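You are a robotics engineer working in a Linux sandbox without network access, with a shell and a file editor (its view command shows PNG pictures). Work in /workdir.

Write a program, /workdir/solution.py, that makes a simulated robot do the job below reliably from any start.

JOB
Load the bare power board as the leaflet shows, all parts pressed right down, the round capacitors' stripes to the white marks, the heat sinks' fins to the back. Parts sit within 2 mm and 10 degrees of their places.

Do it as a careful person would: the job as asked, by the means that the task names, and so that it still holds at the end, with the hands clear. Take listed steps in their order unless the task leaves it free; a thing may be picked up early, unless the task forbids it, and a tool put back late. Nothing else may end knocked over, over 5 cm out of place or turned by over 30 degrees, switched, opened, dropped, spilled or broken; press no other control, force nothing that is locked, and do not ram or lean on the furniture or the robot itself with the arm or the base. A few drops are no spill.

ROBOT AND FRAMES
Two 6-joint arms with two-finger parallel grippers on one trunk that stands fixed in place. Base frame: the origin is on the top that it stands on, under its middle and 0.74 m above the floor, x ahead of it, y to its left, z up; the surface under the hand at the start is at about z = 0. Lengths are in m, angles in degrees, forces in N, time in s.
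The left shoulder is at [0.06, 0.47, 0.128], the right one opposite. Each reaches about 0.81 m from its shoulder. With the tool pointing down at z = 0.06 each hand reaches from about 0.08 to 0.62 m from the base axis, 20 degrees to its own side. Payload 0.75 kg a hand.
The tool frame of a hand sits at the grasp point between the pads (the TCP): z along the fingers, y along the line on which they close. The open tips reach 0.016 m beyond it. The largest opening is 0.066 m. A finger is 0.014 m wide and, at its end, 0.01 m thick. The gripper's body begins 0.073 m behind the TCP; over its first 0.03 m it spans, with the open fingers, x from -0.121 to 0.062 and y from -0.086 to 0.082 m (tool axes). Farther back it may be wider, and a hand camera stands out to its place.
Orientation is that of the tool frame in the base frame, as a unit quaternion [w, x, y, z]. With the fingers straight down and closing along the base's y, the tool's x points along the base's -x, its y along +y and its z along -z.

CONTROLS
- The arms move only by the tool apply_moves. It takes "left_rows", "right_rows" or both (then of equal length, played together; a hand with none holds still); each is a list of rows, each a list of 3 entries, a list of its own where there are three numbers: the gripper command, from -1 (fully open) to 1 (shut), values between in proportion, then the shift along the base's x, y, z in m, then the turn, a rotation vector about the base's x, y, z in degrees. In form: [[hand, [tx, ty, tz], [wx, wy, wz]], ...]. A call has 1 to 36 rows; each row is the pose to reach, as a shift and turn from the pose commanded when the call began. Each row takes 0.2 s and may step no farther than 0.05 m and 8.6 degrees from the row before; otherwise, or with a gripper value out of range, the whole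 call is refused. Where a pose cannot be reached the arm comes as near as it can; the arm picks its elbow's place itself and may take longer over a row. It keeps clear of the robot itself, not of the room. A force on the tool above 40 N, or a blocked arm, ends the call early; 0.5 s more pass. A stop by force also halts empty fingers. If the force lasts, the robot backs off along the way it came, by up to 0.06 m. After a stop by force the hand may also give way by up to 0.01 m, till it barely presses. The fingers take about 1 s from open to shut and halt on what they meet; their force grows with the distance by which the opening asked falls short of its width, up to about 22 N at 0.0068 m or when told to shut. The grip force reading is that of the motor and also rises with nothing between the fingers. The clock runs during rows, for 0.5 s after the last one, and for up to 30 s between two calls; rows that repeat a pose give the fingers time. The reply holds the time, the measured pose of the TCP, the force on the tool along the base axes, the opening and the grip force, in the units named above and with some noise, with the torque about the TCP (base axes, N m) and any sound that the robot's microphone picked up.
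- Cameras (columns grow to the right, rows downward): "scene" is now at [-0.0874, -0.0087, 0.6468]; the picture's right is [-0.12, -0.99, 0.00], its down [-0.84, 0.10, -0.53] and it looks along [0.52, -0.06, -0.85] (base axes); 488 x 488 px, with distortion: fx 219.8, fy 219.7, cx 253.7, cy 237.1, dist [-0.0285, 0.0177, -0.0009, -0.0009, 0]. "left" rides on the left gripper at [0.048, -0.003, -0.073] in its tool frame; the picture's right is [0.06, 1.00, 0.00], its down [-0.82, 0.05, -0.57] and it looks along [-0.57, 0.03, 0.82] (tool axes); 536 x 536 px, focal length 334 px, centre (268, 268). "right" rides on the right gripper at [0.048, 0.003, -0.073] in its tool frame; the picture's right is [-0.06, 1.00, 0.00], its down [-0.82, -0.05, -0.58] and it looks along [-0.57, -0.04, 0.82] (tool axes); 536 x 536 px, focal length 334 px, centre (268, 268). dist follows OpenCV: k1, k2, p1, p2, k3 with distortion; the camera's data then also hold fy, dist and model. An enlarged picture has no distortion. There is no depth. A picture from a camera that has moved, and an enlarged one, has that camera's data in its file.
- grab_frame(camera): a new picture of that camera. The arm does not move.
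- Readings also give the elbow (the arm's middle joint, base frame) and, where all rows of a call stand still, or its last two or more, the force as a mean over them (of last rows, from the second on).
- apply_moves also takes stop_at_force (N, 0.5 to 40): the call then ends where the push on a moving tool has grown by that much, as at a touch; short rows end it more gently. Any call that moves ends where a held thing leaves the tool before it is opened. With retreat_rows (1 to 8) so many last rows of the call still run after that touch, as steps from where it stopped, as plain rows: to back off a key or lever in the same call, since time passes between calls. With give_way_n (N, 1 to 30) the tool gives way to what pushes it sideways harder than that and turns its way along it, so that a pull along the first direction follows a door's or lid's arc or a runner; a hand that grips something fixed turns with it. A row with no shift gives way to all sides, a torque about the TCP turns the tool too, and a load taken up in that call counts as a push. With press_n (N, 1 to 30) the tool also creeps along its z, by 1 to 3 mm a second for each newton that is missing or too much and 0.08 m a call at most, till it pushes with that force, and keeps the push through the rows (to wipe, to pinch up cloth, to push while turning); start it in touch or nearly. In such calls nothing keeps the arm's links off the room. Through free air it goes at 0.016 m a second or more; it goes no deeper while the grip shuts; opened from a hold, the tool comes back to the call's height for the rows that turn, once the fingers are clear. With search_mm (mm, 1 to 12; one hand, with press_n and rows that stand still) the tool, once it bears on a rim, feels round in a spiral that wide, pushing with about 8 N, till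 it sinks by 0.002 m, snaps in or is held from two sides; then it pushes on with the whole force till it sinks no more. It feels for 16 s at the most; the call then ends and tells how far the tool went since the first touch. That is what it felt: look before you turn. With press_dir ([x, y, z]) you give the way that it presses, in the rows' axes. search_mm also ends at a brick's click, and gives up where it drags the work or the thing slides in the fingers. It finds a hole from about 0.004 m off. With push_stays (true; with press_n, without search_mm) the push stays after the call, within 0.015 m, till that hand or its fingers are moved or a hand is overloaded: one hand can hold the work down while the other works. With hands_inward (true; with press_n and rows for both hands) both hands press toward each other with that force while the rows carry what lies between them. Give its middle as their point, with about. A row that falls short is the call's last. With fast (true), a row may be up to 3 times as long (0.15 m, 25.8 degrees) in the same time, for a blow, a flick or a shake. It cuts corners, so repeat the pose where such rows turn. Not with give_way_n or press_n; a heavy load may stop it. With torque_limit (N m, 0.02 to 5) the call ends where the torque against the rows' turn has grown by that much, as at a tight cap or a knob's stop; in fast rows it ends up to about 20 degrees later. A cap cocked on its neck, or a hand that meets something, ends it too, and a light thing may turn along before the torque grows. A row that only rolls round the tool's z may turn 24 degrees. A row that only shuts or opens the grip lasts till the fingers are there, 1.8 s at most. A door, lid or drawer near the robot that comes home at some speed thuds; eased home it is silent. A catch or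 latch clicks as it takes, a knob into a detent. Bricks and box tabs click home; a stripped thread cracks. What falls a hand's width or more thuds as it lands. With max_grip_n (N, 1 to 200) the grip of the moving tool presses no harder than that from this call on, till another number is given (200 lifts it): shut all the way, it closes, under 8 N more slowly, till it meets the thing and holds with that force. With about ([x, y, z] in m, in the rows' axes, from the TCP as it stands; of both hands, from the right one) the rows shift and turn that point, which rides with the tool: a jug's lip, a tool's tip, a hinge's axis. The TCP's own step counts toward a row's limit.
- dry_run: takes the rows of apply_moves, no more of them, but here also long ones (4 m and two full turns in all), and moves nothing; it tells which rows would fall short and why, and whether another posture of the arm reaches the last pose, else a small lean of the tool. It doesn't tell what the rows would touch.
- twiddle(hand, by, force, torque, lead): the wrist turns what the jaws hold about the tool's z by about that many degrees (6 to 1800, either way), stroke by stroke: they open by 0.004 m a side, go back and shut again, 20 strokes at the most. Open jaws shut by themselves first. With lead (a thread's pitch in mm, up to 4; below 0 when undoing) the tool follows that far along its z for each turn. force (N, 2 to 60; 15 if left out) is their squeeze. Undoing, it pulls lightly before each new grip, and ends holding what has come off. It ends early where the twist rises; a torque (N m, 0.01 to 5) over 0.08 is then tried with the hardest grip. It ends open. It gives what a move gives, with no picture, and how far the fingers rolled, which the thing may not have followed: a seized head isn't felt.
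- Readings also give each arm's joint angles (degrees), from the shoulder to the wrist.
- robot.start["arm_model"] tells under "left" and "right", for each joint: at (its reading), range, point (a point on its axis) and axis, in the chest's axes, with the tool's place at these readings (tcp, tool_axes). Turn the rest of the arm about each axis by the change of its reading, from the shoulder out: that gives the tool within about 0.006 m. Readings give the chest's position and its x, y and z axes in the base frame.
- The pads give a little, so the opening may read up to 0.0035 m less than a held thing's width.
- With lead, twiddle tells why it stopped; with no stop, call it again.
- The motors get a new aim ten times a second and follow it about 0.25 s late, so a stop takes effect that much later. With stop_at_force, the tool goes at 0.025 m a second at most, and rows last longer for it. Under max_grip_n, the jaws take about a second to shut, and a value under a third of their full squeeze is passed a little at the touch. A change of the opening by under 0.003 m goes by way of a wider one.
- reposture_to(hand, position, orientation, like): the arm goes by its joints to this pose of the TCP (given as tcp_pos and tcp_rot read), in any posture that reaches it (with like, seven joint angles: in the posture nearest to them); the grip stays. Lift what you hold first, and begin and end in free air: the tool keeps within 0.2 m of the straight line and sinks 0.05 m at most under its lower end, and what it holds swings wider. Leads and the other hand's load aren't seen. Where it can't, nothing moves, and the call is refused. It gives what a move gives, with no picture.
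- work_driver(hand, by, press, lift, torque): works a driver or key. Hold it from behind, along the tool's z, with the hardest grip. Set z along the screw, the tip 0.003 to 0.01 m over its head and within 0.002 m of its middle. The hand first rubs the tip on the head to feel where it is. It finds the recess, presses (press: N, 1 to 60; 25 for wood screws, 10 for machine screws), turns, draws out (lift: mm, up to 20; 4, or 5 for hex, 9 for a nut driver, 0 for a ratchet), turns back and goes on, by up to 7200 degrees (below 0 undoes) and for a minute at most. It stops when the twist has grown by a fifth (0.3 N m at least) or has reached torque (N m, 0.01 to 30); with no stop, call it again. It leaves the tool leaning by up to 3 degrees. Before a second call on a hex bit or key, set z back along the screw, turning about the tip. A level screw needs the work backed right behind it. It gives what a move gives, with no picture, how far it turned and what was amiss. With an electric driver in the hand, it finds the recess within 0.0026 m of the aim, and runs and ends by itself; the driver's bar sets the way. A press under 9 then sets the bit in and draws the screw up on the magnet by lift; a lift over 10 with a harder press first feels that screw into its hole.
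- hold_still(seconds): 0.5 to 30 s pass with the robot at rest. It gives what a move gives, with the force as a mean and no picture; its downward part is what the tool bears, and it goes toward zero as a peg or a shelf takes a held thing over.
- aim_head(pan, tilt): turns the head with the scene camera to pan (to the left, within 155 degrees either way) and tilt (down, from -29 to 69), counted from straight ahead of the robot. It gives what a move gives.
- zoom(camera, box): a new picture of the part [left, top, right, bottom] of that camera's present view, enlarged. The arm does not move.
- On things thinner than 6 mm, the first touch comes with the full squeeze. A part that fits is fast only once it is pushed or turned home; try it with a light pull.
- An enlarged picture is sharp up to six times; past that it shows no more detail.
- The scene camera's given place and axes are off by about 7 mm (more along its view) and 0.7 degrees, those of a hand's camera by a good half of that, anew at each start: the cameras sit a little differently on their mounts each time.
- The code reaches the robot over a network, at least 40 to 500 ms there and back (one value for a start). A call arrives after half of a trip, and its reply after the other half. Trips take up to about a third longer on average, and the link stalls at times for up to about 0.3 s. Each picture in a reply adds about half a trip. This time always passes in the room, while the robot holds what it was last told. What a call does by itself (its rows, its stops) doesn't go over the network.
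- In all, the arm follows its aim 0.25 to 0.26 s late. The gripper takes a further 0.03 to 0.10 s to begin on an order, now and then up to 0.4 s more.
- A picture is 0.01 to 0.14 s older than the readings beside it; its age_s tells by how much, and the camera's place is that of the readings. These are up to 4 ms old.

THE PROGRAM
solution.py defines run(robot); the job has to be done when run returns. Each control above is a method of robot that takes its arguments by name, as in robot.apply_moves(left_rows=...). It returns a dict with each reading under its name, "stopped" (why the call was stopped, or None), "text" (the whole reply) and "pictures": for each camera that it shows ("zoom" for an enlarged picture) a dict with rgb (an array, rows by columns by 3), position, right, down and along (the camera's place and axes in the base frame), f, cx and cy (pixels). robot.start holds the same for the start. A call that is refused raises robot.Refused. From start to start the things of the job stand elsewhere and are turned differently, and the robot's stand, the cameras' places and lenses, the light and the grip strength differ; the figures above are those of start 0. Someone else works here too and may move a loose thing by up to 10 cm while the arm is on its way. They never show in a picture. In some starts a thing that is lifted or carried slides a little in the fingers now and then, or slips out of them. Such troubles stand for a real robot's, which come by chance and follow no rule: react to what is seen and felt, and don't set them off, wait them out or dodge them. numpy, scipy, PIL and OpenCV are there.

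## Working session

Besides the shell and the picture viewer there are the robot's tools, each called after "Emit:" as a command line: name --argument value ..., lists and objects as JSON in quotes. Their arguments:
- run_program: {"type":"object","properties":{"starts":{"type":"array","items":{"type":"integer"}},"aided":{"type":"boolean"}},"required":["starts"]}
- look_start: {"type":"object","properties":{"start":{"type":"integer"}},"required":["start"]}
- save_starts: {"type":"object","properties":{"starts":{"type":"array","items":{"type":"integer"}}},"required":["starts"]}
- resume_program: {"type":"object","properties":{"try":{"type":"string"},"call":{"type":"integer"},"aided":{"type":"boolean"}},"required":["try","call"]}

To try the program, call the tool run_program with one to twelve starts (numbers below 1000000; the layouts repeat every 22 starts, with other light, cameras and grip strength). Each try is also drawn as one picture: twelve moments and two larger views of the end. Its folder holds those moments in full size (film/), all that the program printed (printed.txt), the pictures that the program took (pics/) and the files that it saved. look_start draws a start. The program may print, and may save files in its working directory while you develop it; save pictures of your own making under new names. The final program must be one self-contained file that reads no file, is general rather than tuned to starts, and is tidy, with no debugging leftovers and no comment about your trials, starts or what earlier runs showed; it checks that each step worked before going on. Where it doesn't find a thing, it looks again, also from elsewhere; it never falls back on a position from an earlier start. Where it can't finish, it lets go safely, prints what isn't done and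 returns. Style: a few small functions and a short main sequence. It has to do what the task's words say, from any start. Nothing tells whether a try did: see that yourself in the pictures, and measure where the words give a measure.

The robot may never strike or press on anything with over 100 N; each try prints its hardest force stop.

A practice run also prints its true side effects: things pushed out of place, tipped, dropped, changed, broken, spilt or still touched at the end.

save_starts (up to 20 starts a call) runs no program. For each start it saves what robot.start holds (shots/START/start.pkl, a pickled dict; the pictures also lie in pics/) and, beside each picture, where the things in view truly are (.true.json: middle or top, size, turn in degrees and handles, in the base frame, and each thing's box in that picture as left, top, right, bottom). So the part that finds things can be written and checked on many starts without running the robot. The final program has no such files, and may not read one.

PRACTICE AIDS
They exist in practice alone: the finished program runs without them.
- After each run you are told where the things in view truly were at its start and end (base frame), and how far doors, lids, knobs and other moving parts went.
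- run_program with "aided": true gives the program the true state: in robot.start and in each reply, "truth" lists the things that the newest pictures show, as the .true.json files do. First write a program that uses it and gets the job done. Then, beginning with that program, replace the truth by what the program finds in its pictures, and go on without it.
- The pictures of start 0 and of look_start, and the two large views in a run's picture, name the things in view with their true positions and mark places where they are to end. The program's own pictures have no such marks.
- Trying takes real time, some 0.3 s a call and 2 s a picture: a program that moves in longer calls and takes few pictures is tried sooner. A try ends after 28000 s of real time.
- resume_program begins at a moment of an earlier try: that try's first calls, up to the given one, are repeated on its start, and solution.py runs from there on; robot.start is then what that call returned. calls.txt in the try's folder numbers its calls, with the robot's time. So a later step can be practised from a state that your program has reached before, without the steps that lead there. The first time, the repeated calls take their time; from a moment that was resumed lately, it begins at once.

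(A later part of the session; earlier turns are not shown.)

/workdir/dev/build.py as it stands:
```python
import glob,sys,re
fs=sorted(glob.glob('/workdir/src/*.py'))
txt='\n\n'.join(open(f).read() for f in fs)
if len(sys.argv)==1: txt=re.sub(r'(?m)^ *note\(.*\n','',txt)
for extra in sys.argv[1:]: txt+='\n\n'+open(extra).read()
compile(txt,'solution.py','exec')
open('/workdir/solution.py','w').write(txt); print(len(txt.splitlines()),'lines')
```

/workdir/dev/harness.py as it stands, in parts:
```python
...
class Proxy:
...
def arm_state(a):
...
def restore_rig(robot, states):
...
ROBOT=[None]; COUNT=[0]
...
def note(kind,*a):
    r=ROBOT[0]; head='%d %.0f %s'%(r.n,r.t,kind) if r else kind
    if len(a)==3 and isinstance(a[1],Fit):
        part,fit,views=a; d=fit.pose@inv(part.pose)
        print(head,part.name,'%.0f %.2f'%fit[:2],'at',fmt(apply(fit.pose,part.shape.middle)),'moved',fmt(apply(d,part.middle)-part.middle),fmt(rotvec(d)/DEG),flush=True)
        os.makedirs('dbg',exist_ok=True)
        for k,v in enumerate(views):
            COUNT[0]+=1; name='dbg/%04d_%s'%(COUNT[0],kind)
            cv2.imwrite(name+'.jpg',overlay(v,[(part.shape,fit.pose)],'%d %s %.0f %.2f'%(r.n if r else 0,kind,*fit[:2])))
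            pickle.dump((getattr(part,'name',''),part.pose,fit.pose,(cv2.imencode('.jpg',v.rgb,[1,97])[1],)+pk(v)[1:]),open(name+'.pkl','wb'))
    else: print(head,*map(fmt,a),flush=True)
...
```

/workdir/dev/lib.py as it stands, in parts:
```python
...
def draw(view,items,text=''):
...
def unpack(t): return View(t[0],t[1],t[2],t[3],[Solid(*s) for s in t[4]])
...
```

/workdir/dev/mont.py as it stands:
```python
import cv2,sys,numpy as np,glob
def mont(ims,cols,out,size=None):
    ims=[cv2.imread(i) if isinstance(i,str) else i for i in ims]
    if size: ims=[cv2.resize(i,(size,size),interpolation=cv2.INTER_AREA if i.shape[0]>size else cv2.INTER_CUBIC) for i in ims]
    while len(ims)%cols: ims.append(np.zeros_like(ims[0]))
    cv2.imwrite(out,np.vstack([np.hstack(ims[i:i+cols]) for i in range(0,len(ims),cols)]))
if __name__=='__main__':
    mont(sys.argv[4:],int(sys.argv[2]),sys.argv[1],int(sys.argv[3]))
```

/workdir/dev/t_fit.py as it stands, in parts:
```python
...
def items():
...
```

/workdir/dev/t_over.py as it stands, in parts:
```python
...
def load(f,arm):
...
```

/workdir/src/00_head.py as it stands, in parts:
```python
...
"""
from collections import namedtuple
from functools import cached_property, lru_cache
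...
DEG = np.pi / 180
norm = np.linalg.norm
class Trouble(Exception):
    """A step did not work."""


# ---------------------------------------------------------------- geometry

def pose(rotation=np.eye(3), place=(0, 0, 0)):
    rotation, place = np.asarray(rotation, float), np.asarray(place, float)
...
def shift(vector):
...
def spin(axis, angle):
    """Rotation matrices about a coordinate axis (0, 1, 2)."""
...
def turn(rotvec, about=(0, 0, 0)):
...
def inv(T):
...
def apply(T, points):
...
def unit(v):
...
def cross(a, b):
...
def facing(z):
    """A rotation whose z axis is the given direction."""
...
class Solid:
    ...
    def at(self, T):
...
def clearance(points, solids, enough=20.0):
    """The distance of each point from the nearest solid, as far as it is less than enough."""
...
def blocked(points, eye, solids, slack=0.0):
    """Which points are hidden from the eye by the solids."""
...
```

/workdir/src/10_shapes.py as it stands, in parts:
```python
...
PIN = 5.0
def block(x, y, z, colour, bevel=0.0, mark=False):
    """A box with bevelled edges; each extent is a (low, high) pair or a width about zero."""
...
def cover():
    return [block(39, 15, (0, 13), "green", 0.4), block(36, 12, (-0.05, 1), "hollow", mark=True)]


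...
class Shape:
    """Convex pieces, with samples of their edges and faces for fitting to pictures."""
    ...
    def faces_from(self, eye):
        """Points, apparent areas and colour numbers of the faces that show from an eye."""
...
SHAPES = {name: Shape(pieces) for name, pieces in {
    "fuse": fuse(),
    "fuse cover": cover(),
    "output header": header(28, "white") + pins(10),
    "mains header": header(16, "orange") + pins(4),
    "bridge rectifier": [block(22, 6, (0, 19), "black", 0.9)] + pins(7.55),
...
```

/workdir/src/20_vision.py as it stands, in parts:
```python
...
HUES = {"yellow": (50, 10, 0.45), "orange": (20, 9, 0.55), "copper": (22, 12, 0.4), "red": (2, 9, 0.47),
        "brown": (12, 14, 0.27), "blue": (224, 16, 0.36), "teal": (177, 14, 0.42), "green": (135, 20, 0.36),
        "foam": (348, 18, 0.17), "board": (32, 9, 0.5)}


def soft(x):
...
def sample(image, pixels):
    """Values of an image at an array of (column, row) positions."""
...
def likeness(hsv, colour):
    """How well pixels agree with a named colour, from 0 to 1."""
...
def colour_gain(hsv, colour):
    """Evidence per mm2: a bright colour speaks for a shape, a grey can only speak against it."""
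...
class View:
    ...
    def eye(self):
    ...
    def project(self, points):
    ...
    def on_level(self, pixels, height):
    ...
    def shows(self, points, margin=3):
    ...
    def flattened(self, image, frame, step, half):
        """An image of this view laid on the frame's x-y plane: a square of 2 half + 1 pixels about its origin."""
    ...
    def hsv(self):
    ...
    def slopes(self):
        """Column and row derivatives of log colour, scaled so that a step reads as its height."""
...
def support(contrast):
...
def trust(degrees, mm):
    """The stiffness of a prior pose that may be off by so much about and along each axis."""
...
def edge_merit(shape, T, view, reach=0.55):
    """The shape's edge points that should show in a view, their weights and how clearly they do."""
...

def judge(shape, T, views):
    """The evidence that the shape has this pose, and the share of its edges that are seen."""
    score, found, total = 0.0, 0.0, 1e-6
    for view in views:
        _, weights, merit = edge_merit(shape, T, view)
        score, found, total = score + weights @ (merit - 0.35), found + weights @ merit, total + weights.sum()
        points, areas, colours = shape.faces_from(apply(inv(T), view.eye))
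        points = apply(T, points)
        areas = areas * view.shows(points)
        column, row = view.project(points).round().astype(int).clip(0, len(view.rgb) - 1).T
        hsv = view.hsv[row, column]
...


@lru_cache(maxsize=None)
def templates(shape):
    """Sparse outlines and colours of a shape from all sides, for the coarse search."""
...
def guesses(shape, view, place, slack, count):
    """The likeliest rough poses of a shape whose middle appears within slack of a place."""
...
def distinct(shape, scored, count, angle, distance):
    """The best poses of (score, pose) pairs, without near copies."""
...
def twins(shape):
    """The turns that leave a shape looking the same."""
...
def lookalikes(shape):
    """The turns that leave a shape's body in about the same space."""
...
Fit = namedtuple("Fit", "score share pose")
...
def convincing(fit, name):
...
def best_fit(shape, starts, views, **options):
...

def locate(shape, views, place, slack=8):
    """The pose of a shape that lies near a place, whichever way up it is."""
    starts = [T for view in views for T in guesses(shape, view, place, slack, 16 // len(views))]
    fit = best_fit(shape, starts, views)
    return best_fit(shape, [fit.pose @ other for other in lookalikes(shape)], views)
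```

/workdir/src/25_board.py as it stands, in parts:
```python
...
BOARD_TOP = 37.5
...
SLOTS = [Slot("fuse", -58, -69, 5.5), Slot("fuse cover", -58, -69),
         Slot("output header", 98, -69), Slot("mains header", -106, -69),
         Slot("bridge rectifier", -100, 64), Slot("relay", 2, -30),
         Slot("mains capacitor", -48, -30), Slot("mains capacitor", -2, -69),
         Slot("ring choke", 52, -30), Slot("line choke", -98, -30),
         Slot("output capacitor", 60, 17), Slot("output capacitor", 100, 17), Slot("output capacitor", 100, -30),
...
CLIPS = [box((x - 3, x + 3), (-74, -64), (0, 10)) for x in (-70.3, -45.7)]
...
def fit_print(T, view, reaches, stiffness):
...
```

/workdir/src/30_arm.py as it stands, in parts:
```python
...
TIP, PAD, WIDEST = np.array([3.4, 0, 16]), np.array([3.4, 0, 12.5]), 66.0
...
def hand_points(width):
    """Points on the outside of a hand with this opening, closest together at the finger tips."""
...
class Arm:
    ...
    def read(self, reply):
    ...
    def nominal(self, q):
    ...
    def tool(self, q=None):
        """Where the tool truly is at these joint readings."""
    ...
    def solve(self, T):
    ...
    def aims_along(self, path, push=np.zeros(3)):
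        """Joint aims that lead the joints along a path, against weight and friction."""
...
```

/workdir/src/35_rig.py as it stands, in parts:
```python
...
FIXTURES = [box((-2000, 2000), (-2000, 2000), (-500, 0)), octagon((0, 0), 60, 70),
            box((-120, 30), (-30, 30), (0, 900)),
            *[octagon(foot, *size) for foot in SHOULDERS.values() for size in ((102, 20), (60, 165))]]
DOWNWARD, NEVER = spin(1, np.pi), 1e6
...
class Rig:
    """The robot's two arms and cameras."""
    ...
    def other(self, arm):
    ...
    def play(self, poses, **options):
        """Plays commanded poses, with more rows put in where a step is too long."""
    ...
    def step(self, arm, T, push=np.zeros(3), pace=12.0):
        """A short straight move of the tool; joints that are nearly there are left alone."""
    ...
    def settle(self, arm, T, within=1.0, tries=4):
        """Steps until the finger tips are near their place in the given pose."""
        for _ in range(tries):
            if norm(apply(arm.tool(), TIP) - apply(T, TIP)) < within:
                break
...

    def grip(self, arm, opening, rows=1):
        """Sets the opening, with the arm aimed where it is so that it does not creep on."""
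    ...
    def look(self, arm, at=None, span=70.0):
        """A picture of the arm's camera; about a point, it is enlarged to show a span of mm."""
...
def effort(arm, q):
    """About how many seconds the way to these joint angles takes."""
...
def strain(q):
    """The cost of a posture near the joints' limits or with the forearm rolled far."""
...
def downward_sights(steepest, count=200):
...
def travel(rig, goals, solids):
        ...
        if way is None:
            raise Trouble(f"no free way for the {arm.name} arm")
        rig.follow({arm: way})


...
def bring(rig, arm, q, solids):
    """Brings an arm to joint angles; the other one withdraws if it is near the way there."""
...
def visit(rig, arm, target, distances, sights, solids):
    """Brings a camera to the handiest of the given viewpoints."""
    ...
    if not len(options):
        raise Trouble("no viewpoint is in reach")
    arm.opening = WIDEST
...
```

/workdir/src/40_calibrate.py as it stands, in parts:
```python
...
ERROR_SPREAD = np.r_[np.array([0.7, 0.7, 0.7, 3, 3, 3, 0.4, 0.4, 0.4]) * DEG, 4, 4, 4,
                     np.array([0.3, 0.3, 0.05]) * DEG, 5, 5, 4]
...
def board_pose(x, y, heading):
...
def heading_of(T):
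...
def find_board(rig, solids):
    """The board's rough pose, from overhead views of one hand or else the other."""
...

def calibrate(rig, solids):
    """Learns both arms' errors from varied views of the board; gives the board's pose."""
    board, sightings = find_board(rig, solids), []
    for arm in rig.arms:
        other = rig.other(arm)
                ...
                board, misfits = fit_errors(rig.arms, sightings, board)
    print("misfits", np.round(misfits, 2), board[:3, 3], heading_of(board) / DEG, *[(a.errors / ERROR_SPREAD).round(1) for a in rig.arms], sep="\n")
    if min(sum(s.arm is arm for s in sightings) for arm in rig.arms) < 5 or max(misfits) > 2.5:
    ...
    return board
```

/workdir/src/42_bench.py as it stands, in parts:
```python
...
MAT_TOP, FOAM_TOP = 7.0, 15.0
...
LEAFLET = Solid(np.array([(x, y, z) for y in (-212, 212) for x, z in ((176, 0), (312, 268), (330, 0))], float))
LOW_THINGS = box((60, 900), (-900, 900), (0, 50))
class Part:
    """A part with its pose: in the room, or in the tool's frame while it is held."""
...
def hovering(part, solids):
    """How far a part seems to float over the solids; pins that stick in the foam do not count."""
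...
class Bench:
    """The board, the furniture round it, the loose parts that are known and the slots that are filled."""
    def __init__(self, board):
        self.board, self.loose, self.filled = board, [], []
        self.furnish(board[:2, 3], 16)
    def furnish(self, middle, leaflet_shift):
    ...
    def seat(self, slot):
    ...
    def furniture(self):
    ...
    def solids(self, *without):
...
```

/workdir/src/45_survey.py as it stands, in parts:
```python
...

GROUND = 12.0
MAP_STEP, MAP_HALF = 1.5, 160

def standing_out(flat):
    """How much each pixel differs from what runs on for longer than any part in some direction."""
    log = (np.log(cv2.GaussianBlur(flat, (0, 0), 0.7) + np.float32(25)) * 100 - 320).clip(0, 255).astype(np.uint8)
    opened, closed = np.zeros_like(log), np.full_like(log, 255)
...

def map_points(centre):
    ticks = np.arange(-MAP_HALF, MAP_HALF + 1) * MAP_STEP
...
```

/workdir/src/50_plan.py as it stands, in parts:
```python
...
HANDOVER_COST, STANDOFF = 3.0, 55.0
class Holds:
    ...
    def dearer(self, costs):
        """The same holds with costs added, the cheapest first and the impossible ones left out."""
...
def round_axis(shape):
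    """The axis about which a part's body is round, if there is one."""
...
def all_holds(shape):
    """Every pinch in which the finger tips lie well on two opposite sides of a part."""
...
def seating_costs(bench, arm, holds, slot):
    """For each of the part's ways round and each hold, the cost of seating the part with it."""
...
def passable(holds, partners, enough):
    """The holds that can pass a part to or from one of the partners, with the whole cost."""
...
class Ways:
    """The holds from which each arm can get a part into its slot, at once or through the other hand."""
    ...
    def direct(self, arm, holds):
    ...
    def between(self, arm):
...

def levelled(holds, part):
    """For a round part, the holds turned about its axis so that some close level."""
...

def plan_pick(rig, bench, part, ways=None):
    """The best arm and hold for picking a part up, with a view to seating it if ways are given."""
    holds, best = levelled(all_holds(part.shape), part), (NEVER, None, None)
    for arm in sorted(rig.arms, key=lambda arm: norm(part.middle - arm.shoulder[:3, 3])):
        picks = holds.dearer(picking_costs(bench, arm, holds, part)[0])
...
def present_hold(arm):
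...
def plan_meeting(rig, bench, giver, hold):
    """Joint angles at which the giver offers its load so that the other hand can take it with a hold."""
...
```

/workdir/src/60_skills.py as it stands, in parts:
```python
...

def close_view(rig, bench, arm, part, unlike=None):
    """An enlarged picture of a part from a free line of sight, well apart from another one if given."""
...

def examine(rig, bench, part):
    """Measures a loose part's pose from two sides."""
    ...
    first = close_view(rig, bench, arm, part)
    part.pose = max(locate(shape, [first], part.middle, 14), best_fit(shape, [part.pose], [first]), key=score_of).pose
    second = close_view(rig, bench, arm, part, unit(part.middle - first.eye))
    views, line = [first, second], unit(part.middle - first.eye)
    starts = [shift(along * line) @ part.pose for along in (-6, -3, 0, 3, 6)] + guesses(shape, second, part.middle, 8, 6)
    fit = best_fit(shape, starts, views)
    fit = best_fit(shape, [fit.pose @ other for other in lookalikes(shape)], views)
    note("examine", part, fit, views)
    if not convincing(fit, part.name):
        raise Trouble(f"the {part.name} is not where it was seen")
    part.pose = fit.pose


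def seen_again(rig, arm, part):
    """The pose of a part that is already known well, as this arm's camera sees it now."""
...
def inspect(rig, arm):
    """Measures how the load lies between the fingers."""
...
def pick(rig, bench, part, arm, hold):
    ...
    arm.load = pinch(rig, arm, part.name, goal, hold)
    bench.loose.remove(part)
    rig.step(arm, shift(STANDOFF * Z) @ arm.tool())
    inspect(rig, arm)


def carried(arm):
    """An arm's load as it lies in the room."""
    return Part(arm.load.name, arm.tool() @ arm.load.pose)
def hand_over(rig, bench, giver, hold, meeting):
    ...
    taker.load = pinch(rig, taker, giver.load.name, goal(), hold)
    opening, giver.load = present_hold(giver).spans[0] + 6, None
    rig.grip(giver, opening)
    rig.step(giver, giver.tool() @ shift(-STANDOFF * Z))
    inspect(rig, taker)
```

```bash
cd /workdir/dev && python3 - <<'E'
p='/workdir/src/20_vision.py'; s=open(p).read()
i,j=s.index('def judge('),s.index('@lru_cache(maxsize=None)\ndef templates')
s=s[:i]+'''def face_evidence(shape, T, view, edges):
    """Faces should have their colours, and the plain ones no edges but the shape's own."""
    points, areas, colours = shape.faces_from(apply(inv(T), view.eye))
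    points = apply(T, points)
    areas, pixels = areas * view.shows(points), view.project(points)
    column, row = pixels.round().astype(int).clip(0, len(view.rgb) - 1).T
    apart = cdist(pixels, view.project(apply(T, edges))).min(1) * norm(T[:3, 3] - view.eye) / view.focal
    busy = (apart > 1.2) * support(norm(np.c_[view.slopes[0][row, column], view.slopes[1][row, column]], axis=1) / 1.5)
    return sum(areas[colours == k] @ (colour_gain(view.hsv[row, column], c) - 0.5 * busy * (c not in UNEVEN))[colours == k]
               for k, c in enumerate(shape.colours))


def judge(shape, T, views):
    """The evidence that the shape has this pose, and the share of its edges that are seen."""
    score, found, total = 0.0, 0.0, 1e-6
    for view in views:
        points, weights, merit = edge_merit(shape, T, view)
        if len(points):
            score += weights @ (merit - 0.35) + face_evidence(shape, T, view, points)
            found, total = found + weights @ merit, total + weights.sum()
    return score, found / total


'''+s[j:]
s=s.replace('''"board": (32, 9, 0.5)}
''','''"board": (32, 9, 0.5)}
UNEVEN = ("copper", "hollow", "metal", "pin")
''')
s=s.replace('''    fit = best_fit(shape, starts, views)
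    return best_fit(shape, [fit.pose @ other for other in lookalikes(shape)], views)
''','''    return best_way_round(shape, best_fit(shape, starts, views), views)
''').replace('''def locate(''','''def best_way_round(shape, fit, views):
    """Tries a fitted shape the other ways round in which it fills about the same space."""
    starts = [fit.pose @ other for other in lookalikes(shape)]
    return max(fit, best_fit(shape, starts, views, reaches=(1.5, 1.5, 1.2, 1, 1, 0.7, 0.7, 0.5)), key=score_of)


def locate(''')
s=s.replace('"blue": (224, 16, 0.36)','"blue": (224, 16, 0.3)')
open(p,'w').write(s)
p='/workdir/src/10_shapes.py'; s=open(p).read()
s=s.replace('''[block(39, 15, (0, 13), "green", 0.4), block(36, 12, (-0.05, 1), "hollow", mark=True)]''','''[block(39, 15, (0, 13), "green", 0.6), block(34.4, 10, (-0.05, 1), "hollow", mark=True)]''')
open(p,'w').write(s)
p='/workdir/src/60_skills.py'; s=open(p).read()
s=s.replace('''    fit = best_fit(shape, starts, views)
    fit = best_fit(shape, [fit.pose @ other for other in lookalikes(shape)], views)
''','''    fit = best_way_round(shape, best_fit(shape, starts, views), views)
''')
open(p,'w').write(s)
E
cat > t_cov2.py <<'E'
from lib import *
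out=pickle.load(open('/tmp/c1.pkl','rb'))+pickle.load(open('/tmp/c2.pkl','rb')); A=[]
s,p,z,*_=[o for o in out if o[0]==6 and o[5]['green']>40][0]; v=unpack(z)
for a,b in((35,11),(34.6,10.6),(34.4,10),(34,9.5),(33.6,9),(34.6,9.6),(35,10)):
    sh=Shape([block(39,15,(0,13),'green',.6),block(a,b,(-.05,1),'hollow',mark=True)]); f=locate(sh,[v],p,14); print(a,b,f[:2],f.pose[2]); A.append(draw(v,[(sh,f.pose)])[100:436,100:436])
mont(A,4,'/tmp/a.png',480)
E
python3 t_cov2.py
```

```text
35 11 (np.float64(70.61291653527009), np.float64(0.6689246232996623)) [ 0.04 -0.04 -1.   15.85]
34.6 10.6 (np.float64(85.53226851460457), np.float64(0.7337841252584792)) [ 0.02 -0.02 -1.   15.49]
34.4 10 (np.float64(108.40111712272919), np.float64(0.8351474537202102)) [ 0.02  0.   -1.   16.53]
34 9.5 (np.float64(42.36632493673125), np.float64(0.593634812942908)) [-0.48 -0.06 -0.87 22.8 ]
33.6 9 (np.float64(44.18301517717169), np.float64(0.5790891781716789)) [ 0.64 -0.39 -0.66 20.37]
34.6 9.6 (np.float64(89.08168975669888), np.float64(0.7502942276353575)) [-0.03  0.   -1.   17.56]
35 10 (np.float64(30.598013709243514), np.float64(0.5535869150007796)) [ 0.56  0.06 -0.82 17.36]
```

View /tmp/a.png

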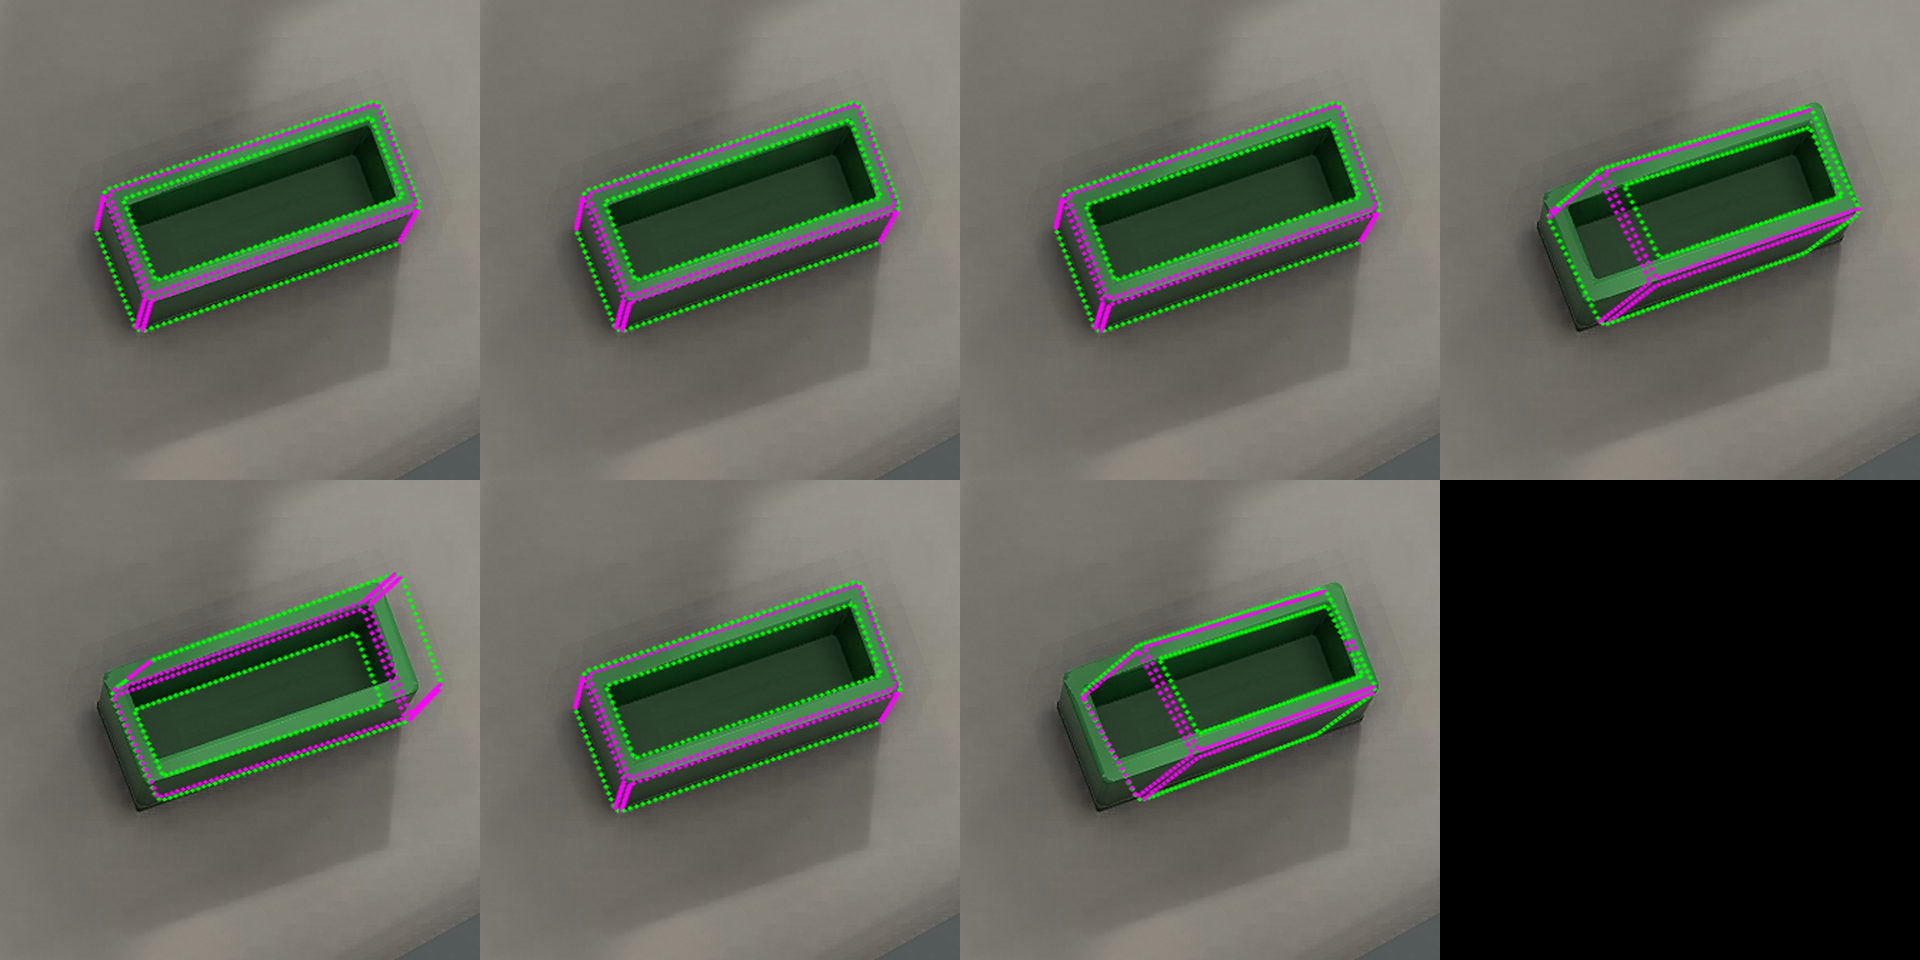

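```bash
cd /workdir/dev && python3 - <<'E'
p='/workdir/src/20_vision.py'; s=open(p).read()
i=s.index('def locate(')
s=s[:i]+'''def laid_flat(shape, T):
    """The nearest pose in which one of the shape's axes is upright."""
    k = abs(T[2, :3]).argmax()
    axis = T[:3, k] * np.sign(T[2, k])
    return turn(unit(cross(axis, Z)) * np.arccos(min(axis[2], 1)), apply(T, shape.middle)) @ T


def locate(shape, views, place, slack=8, starts=()):
    """The pose of a shape that lies near a place, whichever way up it is."""
    rough = guesses(shape, views[-1], place, slack, 12)
    flat = distinct(shape, [(-k, laid_flat(shape, T)) for k, T in enumerate(rough)], 5, 8 * DEG, 2)
    return best_way_round(shape, best_fit(shape, [*starts, *rough, *flat], views), views)
'''
s=s.replace('"foam": (348, 18, 0.17)','"foam": (352, 24, 0.15)')
open(p,'w').write(s)
p='/workdir/src/60_skills.py'; s=open(p).read()
s=s.replace('''max(locate(shape, [first], part.middle, 14), best_fit(shape, [part.pose], [first]), key=score_of).pose''','locate(shape, [first], part.middle, 14, [part.pose]).pose')
s=s.replace('''    starts = [shift(along * line) @ part.pose for along in (-6, -3, 0, 3, 6)] + guesses(shape, second, part.middle, 8, 6)
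    fit = best_way_round(shape, best_fit(shape, starts, views), views)
''','''    fit = locate(shape, views, part.middle, 8, [shift(along * line) @ part.pose for along in (-6, -3, 0, 3, 6)])
''')
open(p,'w').write(s)
p='/workdir/src/45_survey.py'; s=open(p).read()
i=s.index('def map_points')
s=s[:i].replace("GROUND = 12.0\nMAP_STEP, MAP_HALF = 1.5, 160","GROUND = 12.0\nMAP_STEP, MAP_HALF = 1.5, 180").replace("np.log(cv2.GaussianBlur(flat, (0, 0), 0.7) + np.float32(25))","np.log(cv2.medianBlur(flat, 3) + np.float32(25))")+'''def grid(centre, step, half, height):
    ticks = np.arange(-half, half + 1) * step
    return np.stack([*np.meshgrid(ticks + centre[0], ticks + centre[1]), np.full((len(ticks),) * 2, height)], -1)


def spots_in(view, centre):
    """Places about a centre where something small stands out, the clearest first."""
    marks = standing_out(view.flattened(view.rgb, shift((*centre[:2], GROUND)), MAP_STEP, MAP_HALF))
    marks = cv2.GaussianBlur(soft((marks - 0.2) / 0.08), (0, 0), 4)
    peaks = (marks == cv2.dilate(marks, np.ones((13, 13)))) & (marks > 0.2)
    return grid(centre, MAP_STEP, MAP_HALF, GROUND)[peaks][np.argsort(-marks[peaks])]


def nearest_arm(rig, point):
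    return min(rig.arms, key=lambda arm: norm(point - arm.shoulder[:3, 3]))


def measure_furniture(rig, bench):
    """Finds the mat by its two pink foams, and the leaflet by the pictures in its bottom row."""
    centre, match = bench.board[:3, 3], 0
    for side in (-1, 1):
        target = centre + side * 300 * Y
        arm = nearest_arm(rig, target)
        visit(rig, arm, target, (330, 290), downward_sights(25), bench.no_go)
        view, points = rig.look(arm), grid(target, 1, 220, FOAM_TOP)
        pink = likeness(sample(view.hsv, view.project(points)), "foam") - 0.4
        shown = np.array([view.shows(row) for row in points])
        match = match + cv2.blur(pink * shown, (250, 240))[130:-130, 130:-130]
    middle = centre[:2] + cv2.minMaxLoc(match)[3] - 90
    arm = nearest_arm(rig, centre - 60 * Y)
    sights = [s for s in downward_sights(50) if s[0] > 0.4]
    visit(rig, arm, np.r_[middle + (190, -40), 40], (300, 260), sights, bench.no_go)
    view = rig.look(arm)
    points = np.array([(178 + 0.45 * up, y, 0.89 * up) for y in range(-240, 140) for up in range(25, 70, 5)]) + (*middle, 0)
    saturation = sample(view.hsv, view.project(points))[:, 1]
    shown = view.shows(points)
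    profile = ((saturation - saturation[shown].mean()) * shown).reshape(380, -1).sum(1)
    pictures = np.repeat((-1.5, 0, 1, 0, -1.5, 0, 1), (31, 7, 94, 7, 54, 9, 95))
    bench.furnish(middle, np.correlate(profile, pictures).argmax() - 35)
    note("furniture", middle, np.correlate(profile, pictures).argmax() - 35)


def identify(view, spot, names):
    """The likeliest of the named parts at a spot, with its fit; those of a colour seen there are tried first."""
    hsv = view.flattened(view.hsv, pose(facing(unit(spot - view.eye)), spot), 1, 22)
    tints = {name: min([likeness(hsv, c).sum() for c in SHAPES[name].colours if c in HUES], default=15) for name in names}
    best = None, Fit(0, 0, None)
    for name in sorted(names, key=lambda name: -tints[name]):
        if 15 <= tints[name] < 1300 and (best[1].score < 45 or best[1].share < 0.7 or tints[name] > 15):
            best = max(best, (name, locate(SHAPES[name], [view], spot, 14)), key=lambda pair: pair[1].score)
    return best


def in_full_view(view, points):
    """Whether a view shows the points with their surroundings, and from near enough."""
    around = [view.shows(points + move, 8) for move in (0 * Z, 22 * X, -22 * X, 22 * Y, -22 * Y)]
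    return np.all(around, 0) & (norm(points - view.eye, axis=1) < 430)
'''
open(p,'w').write(s)
E
cat > t_cls.py <<'E'
from lib import *
old=pickle.load(open(sys.argv[1],'rb')); out=[]
for s,p,z,near,res,tn in old:
    t=time.process_time(); n,f=identify(unpack(z),p,list(SHAPES)); out.append((s,p,z,near,n,tuple(f),time.process_time()-t))
pickle.dump(out,open(sys.argv[2],'wb'))
E
(python3 t_cls.py /tmp/c1.pkl /tmp/d1.pkl & python3 t_cls.py /tmp/c2.pkl /tmp/d2.pkl; wait)
cat > t_cls2.py <<'E'
from lib import *
out=pickle.load(open('/tmp/d1.pkl','rb'))+pickle.load(open('/tmp/d2.pkl','rb')); A=[]; good={}
for s,p,z,near,n,(sc,sh,T),t in out:
    if n is None: 
        if near: print('none',s,p,near)
        continue
    tilt=np.degrees(np.arccos(T[2,2])); mid=apply(T,SHAPES[n].middle)
    ok=any(n==a and (abs(tilt-b)<14 or n=='fuse') for a,b,c in near)
    if ok: good.setdefault(n,[]).append((sc,sh))
    elif near or sc>14: A.append(draw(unpack(z),[(SHAPES[n],T)],f"{s} {n[:12]} {sc:.0f} {sh:.2f} t{tilt:.0f} z{mid[2]:.0f}|"+' '.join(f'{a[:6]}{b}' for a,b,c in near)))
for n,g in good.items(): g=np.array(g); print(n,len(g),'score',np.sort(g[:,0])[:4],'share',np.sort(g[:,1])[:4])
print(len(out),len(A),np.mean([o[-1] for o in out]))
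for j in range(0,len(A),48): mont(A[j:j+48],8,f'/tmp/p{j//48}.png',250)
E
python3 t_cls2.py
```

```text
Still running in the background as job /tmp/bash_jobs.1000/ea1624a683db (pid 3119).
```

```bash
cd /workdir && cat >> src/45_survey.py <<'E'


def on_ground(bench, view, spot):
    """Where the line of sight through a spot meets what a part could lie on."""
    raised = view.on_level(view.project(spot), BOARD_TOP + 7)
    return raised if (abs(apply(inv(bench.board), raised)[:2]) < (140, 100)).all() else spot


def settled(bench, part, view):
    """The part, slid along the line of sight until it rests on the furniture."""
    sight = unit(part.middle - view.eye)
    for _ in range(3):
        part.pose = shift(sight * np.clip(hovering(part, bench.furniture), -6, 6)) @ part.pose
    return part


def sightings_in(rig, bench, arm, view, centre, tried, board_too):
    """Fits of parts at those spots of a view that have not been looked into yet."""
    names = {slot.name for slot in SLOTS if slot not in bench.filled}
    for spot in spots_in(view, centre):
        spot = on_ground(bench, view, spot)
        known = [part.solid for part in bench.loose + bench.seated] + [s.at(bench.board) for s in CLIPS]
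        if (spot[2] < 20 or board_too) and all(norm(spot - other) > 14 for other in tried) \
                and in_full_view(view, spot[None], 20)[0] and not blocked(spot[None] - 4 * Z, view.eye, known, -3)[0]:
            tried.append(spot)
            zoom = rig.look(arm, spot, 90)
            name, fit = identify(zoom, spot, names)
            if name:
                note("spot", Part(name, fit.pose), fit, [zoom])
                yield settled(bench, Part(name, fit.pose), zoom), fit


def search(rig, bench, wanted, near, board_too):
    """Looks over the bench, outward from a place, until parts of all wanted names are known."""
    def lacking():
        return Counter(wanted) - Counter(part.name for part in bench.loose)

    def accept(part):
        if all(norm(part.middle - other.middle) > 9 for other in bench.loose) \
                and sum(norm(part.middle - place) < 15 for place in bench.mistakes) < 2:
            bench.loose.append(part)

    unseen = grid((330, bench.mat[1, 3]), 35, 20, GROUND).reshape(-1, 3)
    unseen = unseen[(abs(unseen[:, 0] - 310) < 310) & (clearance(unseen + 20 * Z, bench.furniture[:-3]) > 5)]
    unseen[clearance(unseen, bench.furniture[-3:]) < 0, 2] = BOARD_TOP + 12
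    unseen, tried, doubtful = unseen[(unseen[:, 2] < 20) | board_too], [], []
    while lacking() and len(unseen):
        unseen = unseen[np.argsort(norm(unseen - near, axis=1))]
        centre = unseen[norm(unseen - unseen[0], axis=1) < 130].mean(0)
        arm = nearest_arm(rig, centre)
        try:
            visit(rig, arm, centre, (310, 250), downward_sights(35), bench.no_go)
        except Unreachable:
            unseen = unseen[norm(unseen - unseen[0], axis=1) > 60]
            continue
        view = rig.look(arm)
        view.screens += [bench.leaflet, *FIXTURES[1:]]
        for part, fit in sightings_in(rig, bench, arm, view, centre, tried, board_too):
            if convincing(fit, part.name):
                accept(part)
            else:
                doubtful.append((fit.score, part))
            if not lacking():
                return
        unseen = unseen[~in_full_view(view, unseen, 36) & (norm(unseen - unseen[0], axis=1) > 40)]
    for _, part in sorted(doubtful, key=lambda pair: -pair[0]):
        if part.name in lacking():
            accept(part)
E
python3 - <<'E'
p='/workdir/src/45_survey.py'; s=open(p).read()
s=s.replace('def in_full_view(view, points):','def in_full_view(view, points, margin):').replace('''view.shows(points + move, 8) for move in (0 * Z, 22 * X, -22 * X, 22 * Y, -22 * Y)]''','''view.shows(points + margin * move) for move in (0 * Z, X, -X, Y, -Y)]''')
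open(p,'w').write(s)
p='/workdir/src/00_head.py'; s=open(p).read()
s=s.replace('from collections import namedtuple','from collections import Counter, namedtuple').replace('''    """A step did not work."""
''','''    """A step did not work."""


class Unreachable(Trouble):
    """There is no free way to do a step."""
''')
open(p,'w').write(s)
p='/workdir/src/35_rig.py'; s=open(p).read()
s=s.replace('raise Trouble("no viewpoint','raise Unreachable("no viewpoint').replace('raise Trouble(f"no free way','raise Unreachable(f"no free way')
s=s.replace('''            if norm(apply(arm.tool(), TIP) - apply(T, TIP)) < within:''','''            if norm((apply(arm.tool(), TIP) - apply(T, TIP)) / within) < 1:''').replace('''"""Steps until the finger tips are near their place in the given pose."""''','''"""Steps until the finger tips are within a distance (one, or one for each axis) of their place."""''')
open(p,'w').write(s)
p='/workdir/src/42_bench.py'; s=open(p).read()
s=s.replace("self.board, self.loose, self.filled = board, [], []","self.board, self.loose, self.filled, self.mistakes = board, [], [], []")
open(p,'w').write(s)
p='/workdir/src/40_calibrate.py'; s=open(p).read()
s=s.replace('def calibrate(rig, solids):','def calibrate(rig):').replace('''    board, sightings = find_board(rig, solids), []
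''','''    solids = FIXTURES + [LOW_THINGS.at(shift(25 * Z)), *[LEAFLET.at(shift((290, y, 40))) for y in (-230, 230)]]
    board, sightings = find_board(rig, solids), []
''')
i=s.index('    print("misfits"'); j=s.index('\n',i)
s=s[:i]+'    note("calibrated", np.array(misfits), board, *[a.errors / ERROR_SPREAD for a in rig.arms])'+s[j:]
open(p,'w').write(s)
p='/workdir/src/60_skills.py'; s=open(p).read()
i,j=s.index('def nearest_arm'),s.index('def examine')
s=s[:i]+s[j:]
s=s.replace('''        raise Trouble(f"the {part.name} is not where it was seen")
    part.pose = fit.pose
''','''        bench.loose.remove(part)
        bench.mistakes.append(part.middle)
        raise Lost(part, "is not where it was seen")
    part.pose = fit.pose
    if part.name == "fuse":
        part.pose = part.pose @ levelling(part)
''')
s+='''

def set_down(rig, bench, arm):
    """Lays the load on a free piece of foam, in the hand's handiest attitude."""
    load, hold = arm.load, present_hold(arm)
    spots = np.concatenate([grid(foam.corners.mean(0), 30, 3, FOAM_TOP).reshape(-1, 3) for foam in bench.foams])
    room = clearance(spots, [part.solid for part in bench.loose], 70)
    options = []
    for (spot, free), heading in product(zip(spots, room), np.arange(8) * np.pi / 4):
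        T = pose(spin(2, heading) @ DOWNWARD) @ load.pose
        T = shift(spot - apply(T, load.shape.middle)) @ laid_flat(load.shape, T)
        lowest = np.r_[apply(T, load.shape.corners), apply(T @ inv(load.pose), hand_points(arm.gap))][:, 2].min()
        T = shift((FOAM_TOP + 1 - lowest) * Z) @ T
        q = arm.solve(T @ inv(load.pose))
        options.append((strain(q) + effort(arm, q) / 5 - free / 10, T))
    T = min(options, key=lambda option: option[0])[1]
    bring(rig, arm, arm.solve(shift(STANDOFF * Z) @ T @ inv(load.pose)), bench.no_go)
    rig.step(arm, T @ inv(load.pose))
    bench.loose.append(carried(arm))
    let_go(rig, arm, hold.spans[0] + 10)


def let_go(rig, arm, opening):
    arm.load = None
    rig.grip(arm, opening)
    rig.step(arm, arm.tool() @ shift(-STANDOFF * Z))
'''
s=s.replace('''    opening, giver.load = present_hold(giver).spans[0] + 6, None
    rig.grip(giver, opening)
    rig.step(giver, giver.tool() @ shift(-STANDOFF * Z))
''','''    let_go(rig, giver, present_hold(giver).spans[0] + 6)
''')
s=s.replace('''def close_view(''','''class Lost(Trouble):
    """A part is not where it was thought to be."""

    def __init__(self, part, how):
        super().__init__(f"the {part.name} {how}")
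        self.place = part.middle


def close_view(''',1)
open(p,'w').write(s)
p='/workdir/src/50_plan.py'; s=open(p).read()
i,j=s.index('def levelled('),s.index('def plan_pick')
s=s[:i]+'''def levelling(part):
    """For a round part, the turn about its axis after which some of its holds close level."""
    axis, up = round_axis(part.shape), part.pose[2, :3]
    if axis is None:
        return np.eye(4)
    return turn(np.arctan2(up[(axis + 2) % 3], up[(axis + 1) % 3]) * np.eye(3)[axis], part.shape.middle)


'''+s[j:]
s=s.replace('''    holds, best = levelled(all_holds(part.shape), part), (NEVER, None, None)
''','''    holds, best = all_holds(part.shape)[:], (NEVER, None, None)
    holds.poses = levelling(part) @ holds.poses
''')
s+='''

def plan_handover(rig, bench, giver, ways):
    """The other hand's hold and the arms' meeting, or None if the giver had better seat its load itself."""
    held, taker = present_hold(giver), rig.other(giver)
    own = ways.direct(giver, held).costs.min(initial=NEVER)
    if own < HANDOVER_COST + 2:
        return None
    holds = passable(ways.seating[taker], held, 20)
    if holds.costs.min(initial=NEVER) > 2 * HANDOVER_COST + 3:
        holds = (holds | passable(ways.between(taker), held, 20)).dearer(0)
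    for k in np.flatnonzero(holds.costs < own)[:8]:
        meeting = plan_meeting(rig, bench, giver, holds[[k]])
        if meeting:
            return holds[[k]], meeting
    if own >= NEVER:
        raise Unreachable(f"the {giver.load.name} cannot be passed on")
    return None
'''
open(p,'w').write(s)
E
cat > src/70_seat.py <<'E'
# ---------------------------------------------------------------- seating a part

ENTRY = {"fuse": 6.0, "fuse cover": 10.0}


def check_board(rig, bench, arm):
    """Refits the board's pose as this arm's camera sees it now."""
    view = rig.look(arm)
    view.screens += [part.solid for part in bench.seated + ([carried(arm)] if arm.load else [])]
    fit = fit_print(bench.board, view, (2.5, 2, 1.5, 1, 1), trust((0.1, 0.1, 0.3), (1, 1, 0.4)))
    note("print", fit.score, fit.share, inv(bench.board) @ fit.pose)
    if fit.score > 20:
        bench.board = board_pose(*fit.pose[:2, 3], heading_of(fit.pose))


def feel_round(rig, arm, T, radius, push):
    """Slides the load in a spiral about a pose while pushing down, so that it drops in where it fits."""
    share = np.sqrt(np.linspace(0, 1, int(radius ** 2 * 3) + 10))
    moves = radius * share[:, None] * spin(2, share * radius * 2 * np.pi / 1.1)[:, :, 0]
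    rig.play({arm: arm.nominal(arm.aims_along(arm.solve(shift(moves) @ T), -push * Z))})


def insert(rig, bench, arm, slot):
    """Guides the load into its slot, presses it home and lets go."""
    twin = twins(arm.load.shape)[seating_costs(bench, arm, present_hold(arm), slot)[:, 0].argmin()]
    entry = ENTRY.get(slot.name, PIN)

    def above(height):
        return shift(height * Z) @ bench.seat(slot) @ twin @ inv(arm.load.pose)

    def height():
        return apply(inv(bench.seat(slot)), carried(arm).pose[:3, 3])[2]

    bring(rig, arm, arm.solve(above(48)), bench.no_go)
    check_board(rig, bench, arm)
    inspect(rig, arm)
    for radius in (2.0, 3.0, 3.5):
        rig.step(arm, above(entry + 5))
        rig.settle(arm, above(entry + 1.5), (0.5, 0.5, 1.3), 5)
        note("above", inv(bench.seat(slot) @ twin) @ carried(arm).pose)
        rig.step(arm, above(entry - 1), -8 * Z)
        note("down", inv(bench.seat(slot) @ twin) @ carried(arm).pose, arm.force)
        if height() > entry - 3:
            feel_round(rig, arm, above(height()), radius, 7)
            note("felt", inv(bench.seat(slot) @ twin) @ carried(arm).pose, arm.force)
        if height() > entry - 3:
            rig.step(arm, arm.tool(), -15 * Z)
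            note("pushed", inv(bench.seat(slot) @ twin) @ carried(arm).pose, arm.force)
        inspect(rig, arm)
        if height() < entry - 3:
            break
    else:
        raise Trouble(f"the {slot.name} did not go in")
    rig.step(arm, above(-1), -24 * Z)
    note("home", inv(bench.seat(slot) @ twin) @ carried(arm).pose, arm.force, arm.width)
    inspect(rig, arm)
    part = carried(arm)
    let_go(rig, arm, present_hold(arm).spans[0] + 5)
    note("seated", inv(bench.seat(slot) @ twin) @ seen_again(rig, arm, part).pose)
    bench.filled.append(slot)
E
cat > src/90_main.py <<'E'
# ---------------------------------------------------------------- the job

def fetch(rig, bench, ways, near):
    """Finds a part for the slot and picks it up; gives the arm that holds it."""
    name = ways.slot.name
    search(rig, bench, [name], near, True)
    parts = [part for part in bench.loose if part.name == name]
    if not parts:
        bench.mistakes = []
        raise Trouble(f"no {name} was found")
    part = min(parts, key=lambda part: plan_pick(rig, bench, part, ways)[0]) if len(parts) > 1 else parts[0]
    examine(rig, bench, part)
    cost, arm, hold = plan_pick(rig, bench, part, ways)
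    if arm is None:
        raise Unreachable(f"there is no room to grasp the {name}")
    note("pick", name, cost, arm.name, part.pose[2, :3], hold.poses[0][:3, 1], hold.poses[0][:3, 2], apply(hold.poses[0], PAD))
    pick(rig, bench, part, arm, hold)
    return arm


def fill(rig, bench, slot, near):
    """One try at getting a part into a slot."""
    ways = Ways(rig, bench, slot)
    arm = next((arm for arm in rig.arms if arm.load), None) or fetch(rig, bench, ways, near)
    for _ in range(3):
        plan = plan_handover(rig, bench, arm, ways)
        if plan is None:
            break
        note("pass", plan[0].costs[0], plan[0].poses[0][:3, 1], plan[0].poses[0][:3, 2], apply(plan[0].poses[0], PAD), plan[1][0] / DEG, plan[1][1] / DEG)
        hand_over(rig, bench, arm, *plan)
        arm = rig.other(arm)
    insert(rig, bench, arm, slot)


def recover(rig, bench, trouble):
    """Frees the hands after a step has failed; gives the place at which to look first."""
    place = getattr(trouble, "place", bench.board[:3, 3])
    for arm in sorted(rig.arms, key=lambda arm: arm.load is not None):
        if arm.load and arm.width < 2:
            place, arm.load = carried(arm).middle, None
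        if not arm.load and arm.opening < 1:
            rig.grip(arm, arm.width + 8)
        if clearance(arm.points(arm.q), bench.no_go + rig.other(arm).solids()).min() < 10:
            rig.step(arm, arm.tool() @ shift(-STANDOFF * Z))
    for arm in rig.arms:
        if arm.load and isinstance(trouble, Unreachable):
            set_down(rig, bench, arm)
    return place


def prepare(rig):
    bench = Bench(calibrate(rig))
    measure_furniture(rig, bench)
    search(rig, bench, [slot.name for slot in SLOTS], bench.board[:3, 3], False)
    return bench


def load_board(rig, bench):
    for slot in SLOTS[len(bench.filled):]:
        near = bench.board[:3, 3]
        for _ in range(4):
            note("checkpoint", rig, bench)
            try:
                fill(rig, bench, slot, near)
                break
            except Trouble as trouble:
                print(trouble)
                near = recover(rig, bench, trouble)
        else:
            print("not done:", slot)


def run(robot):
    rig = Rig(robot)
    load_board(rig, prepare(rig))
E
python3 - <<'E'
p='/workdir/dev/harness.py'; s=open(p).read()
s=s.replace('''    if len(a)==3 and isinstance(a[1],Fit):''','''    if kind=='checkpoint':
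        rig,b=a; d=dict(board=b.board,mat=b.mat,lshift=b.leaflet.corners[:,1].mean()-b.mat[1,3],filled=[SLOTS.index(s) for s in b.filled],loose=[(p.name,p.pose) for p in b.loose],mistakes=b.mistakes)
        os.makedirs('ck',exist_ok=True); pickle.dump((d,[arm_state(x) for x in rig.arms]),open('ck/%d.pkl'%r.n,'wb')); print(head,'==== filled',len(b.filled),'loose',len(b.loose),'cpu %.0f'%_time.process_time(),flush=True)
    elif len(a)==3 and isinstance(a[1],Fit):''')
s+='''def bench_from(d):
    b=Bench(d['board']); b.furnish(d['mat'][:2,3],d['lshift']); b.filled=[SLOTS[i] for i in d['filled']]; b.loose=[Part(*p) for p in d['loose']]; b.mistakes=d['mistakes']; return b
def resume_from(robot,run,n):
    robot=ROBOT[0]=Proxy(robot); robot.n=n; d,st=pickle.load(open(glob.glob(f'/workdir/runs/{run}*/ck/{n}.pkl')[0],'rb'))
    return restore_rig(robot,st),bench_from(d)
import glob
if 'run' in globals():
    _run=run
    def run(robot):
        ROBOT[0]=Proxy(robot); _run(ROBOT[0])
'''
open(p,'w').write(s)
E
python3 dev/build.py dev/harness.py; cat /tmp/bash_jobs.1000/ea1624a683db/stdout
```

```text
2007 lines
mains capacitor 15 score [57.6  58.33 59.97 63.19] share [0.71 0.76 0.78 0.78]
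standby transformer 8 score [33.39 41.53 52.4  55.5 ] share [0.53 0.59 0.61 0.62]
output capacitor 21 score [16.11 27.43 30.3  33.25] share [0.51 0.69 0.69 0.71]
output header 7 score [42.44 52.23 57.32 66.01] share [0.71 0.71 0.72 0.73]
ring choke 5 score [34.13 53.96 55.77 56.06] share [0.51 0.62 0.64 0.66]
relay 6 score [34.05 56.71 58.24 59.93] share [0.75 0.78 0.79 0.8 ]
heat sink 16 score [21.73 49.05 51.18 73.68] share [0.43 0.5  0.51 0.51]
line choke 6 score [ 76.2   84.29 117.37 122.19] share [0.68 0.74 0.77 0.8 ]
main transformer 6 score [ 52.29 102.16 109.53 133.82] share [0.56 0.64 0.69 0.7 ]
mains header 7 score [15.1  48.5  56.34 56.35] share [0.52 0.71 0.71 0.78]
bridge rectifier 7 score [33.62 35.35 40.04 40.07] share [0.71 0.74 0.75 0.76]
reservoir capacitor 3 score [46.51 47.93 66.16] share [0.75 0.8  0.83]
fuse 1 score [22.27] share [0.69]
fuse cover 1 score [42.33] share [0.8]
210 47 5.946860912647618
```

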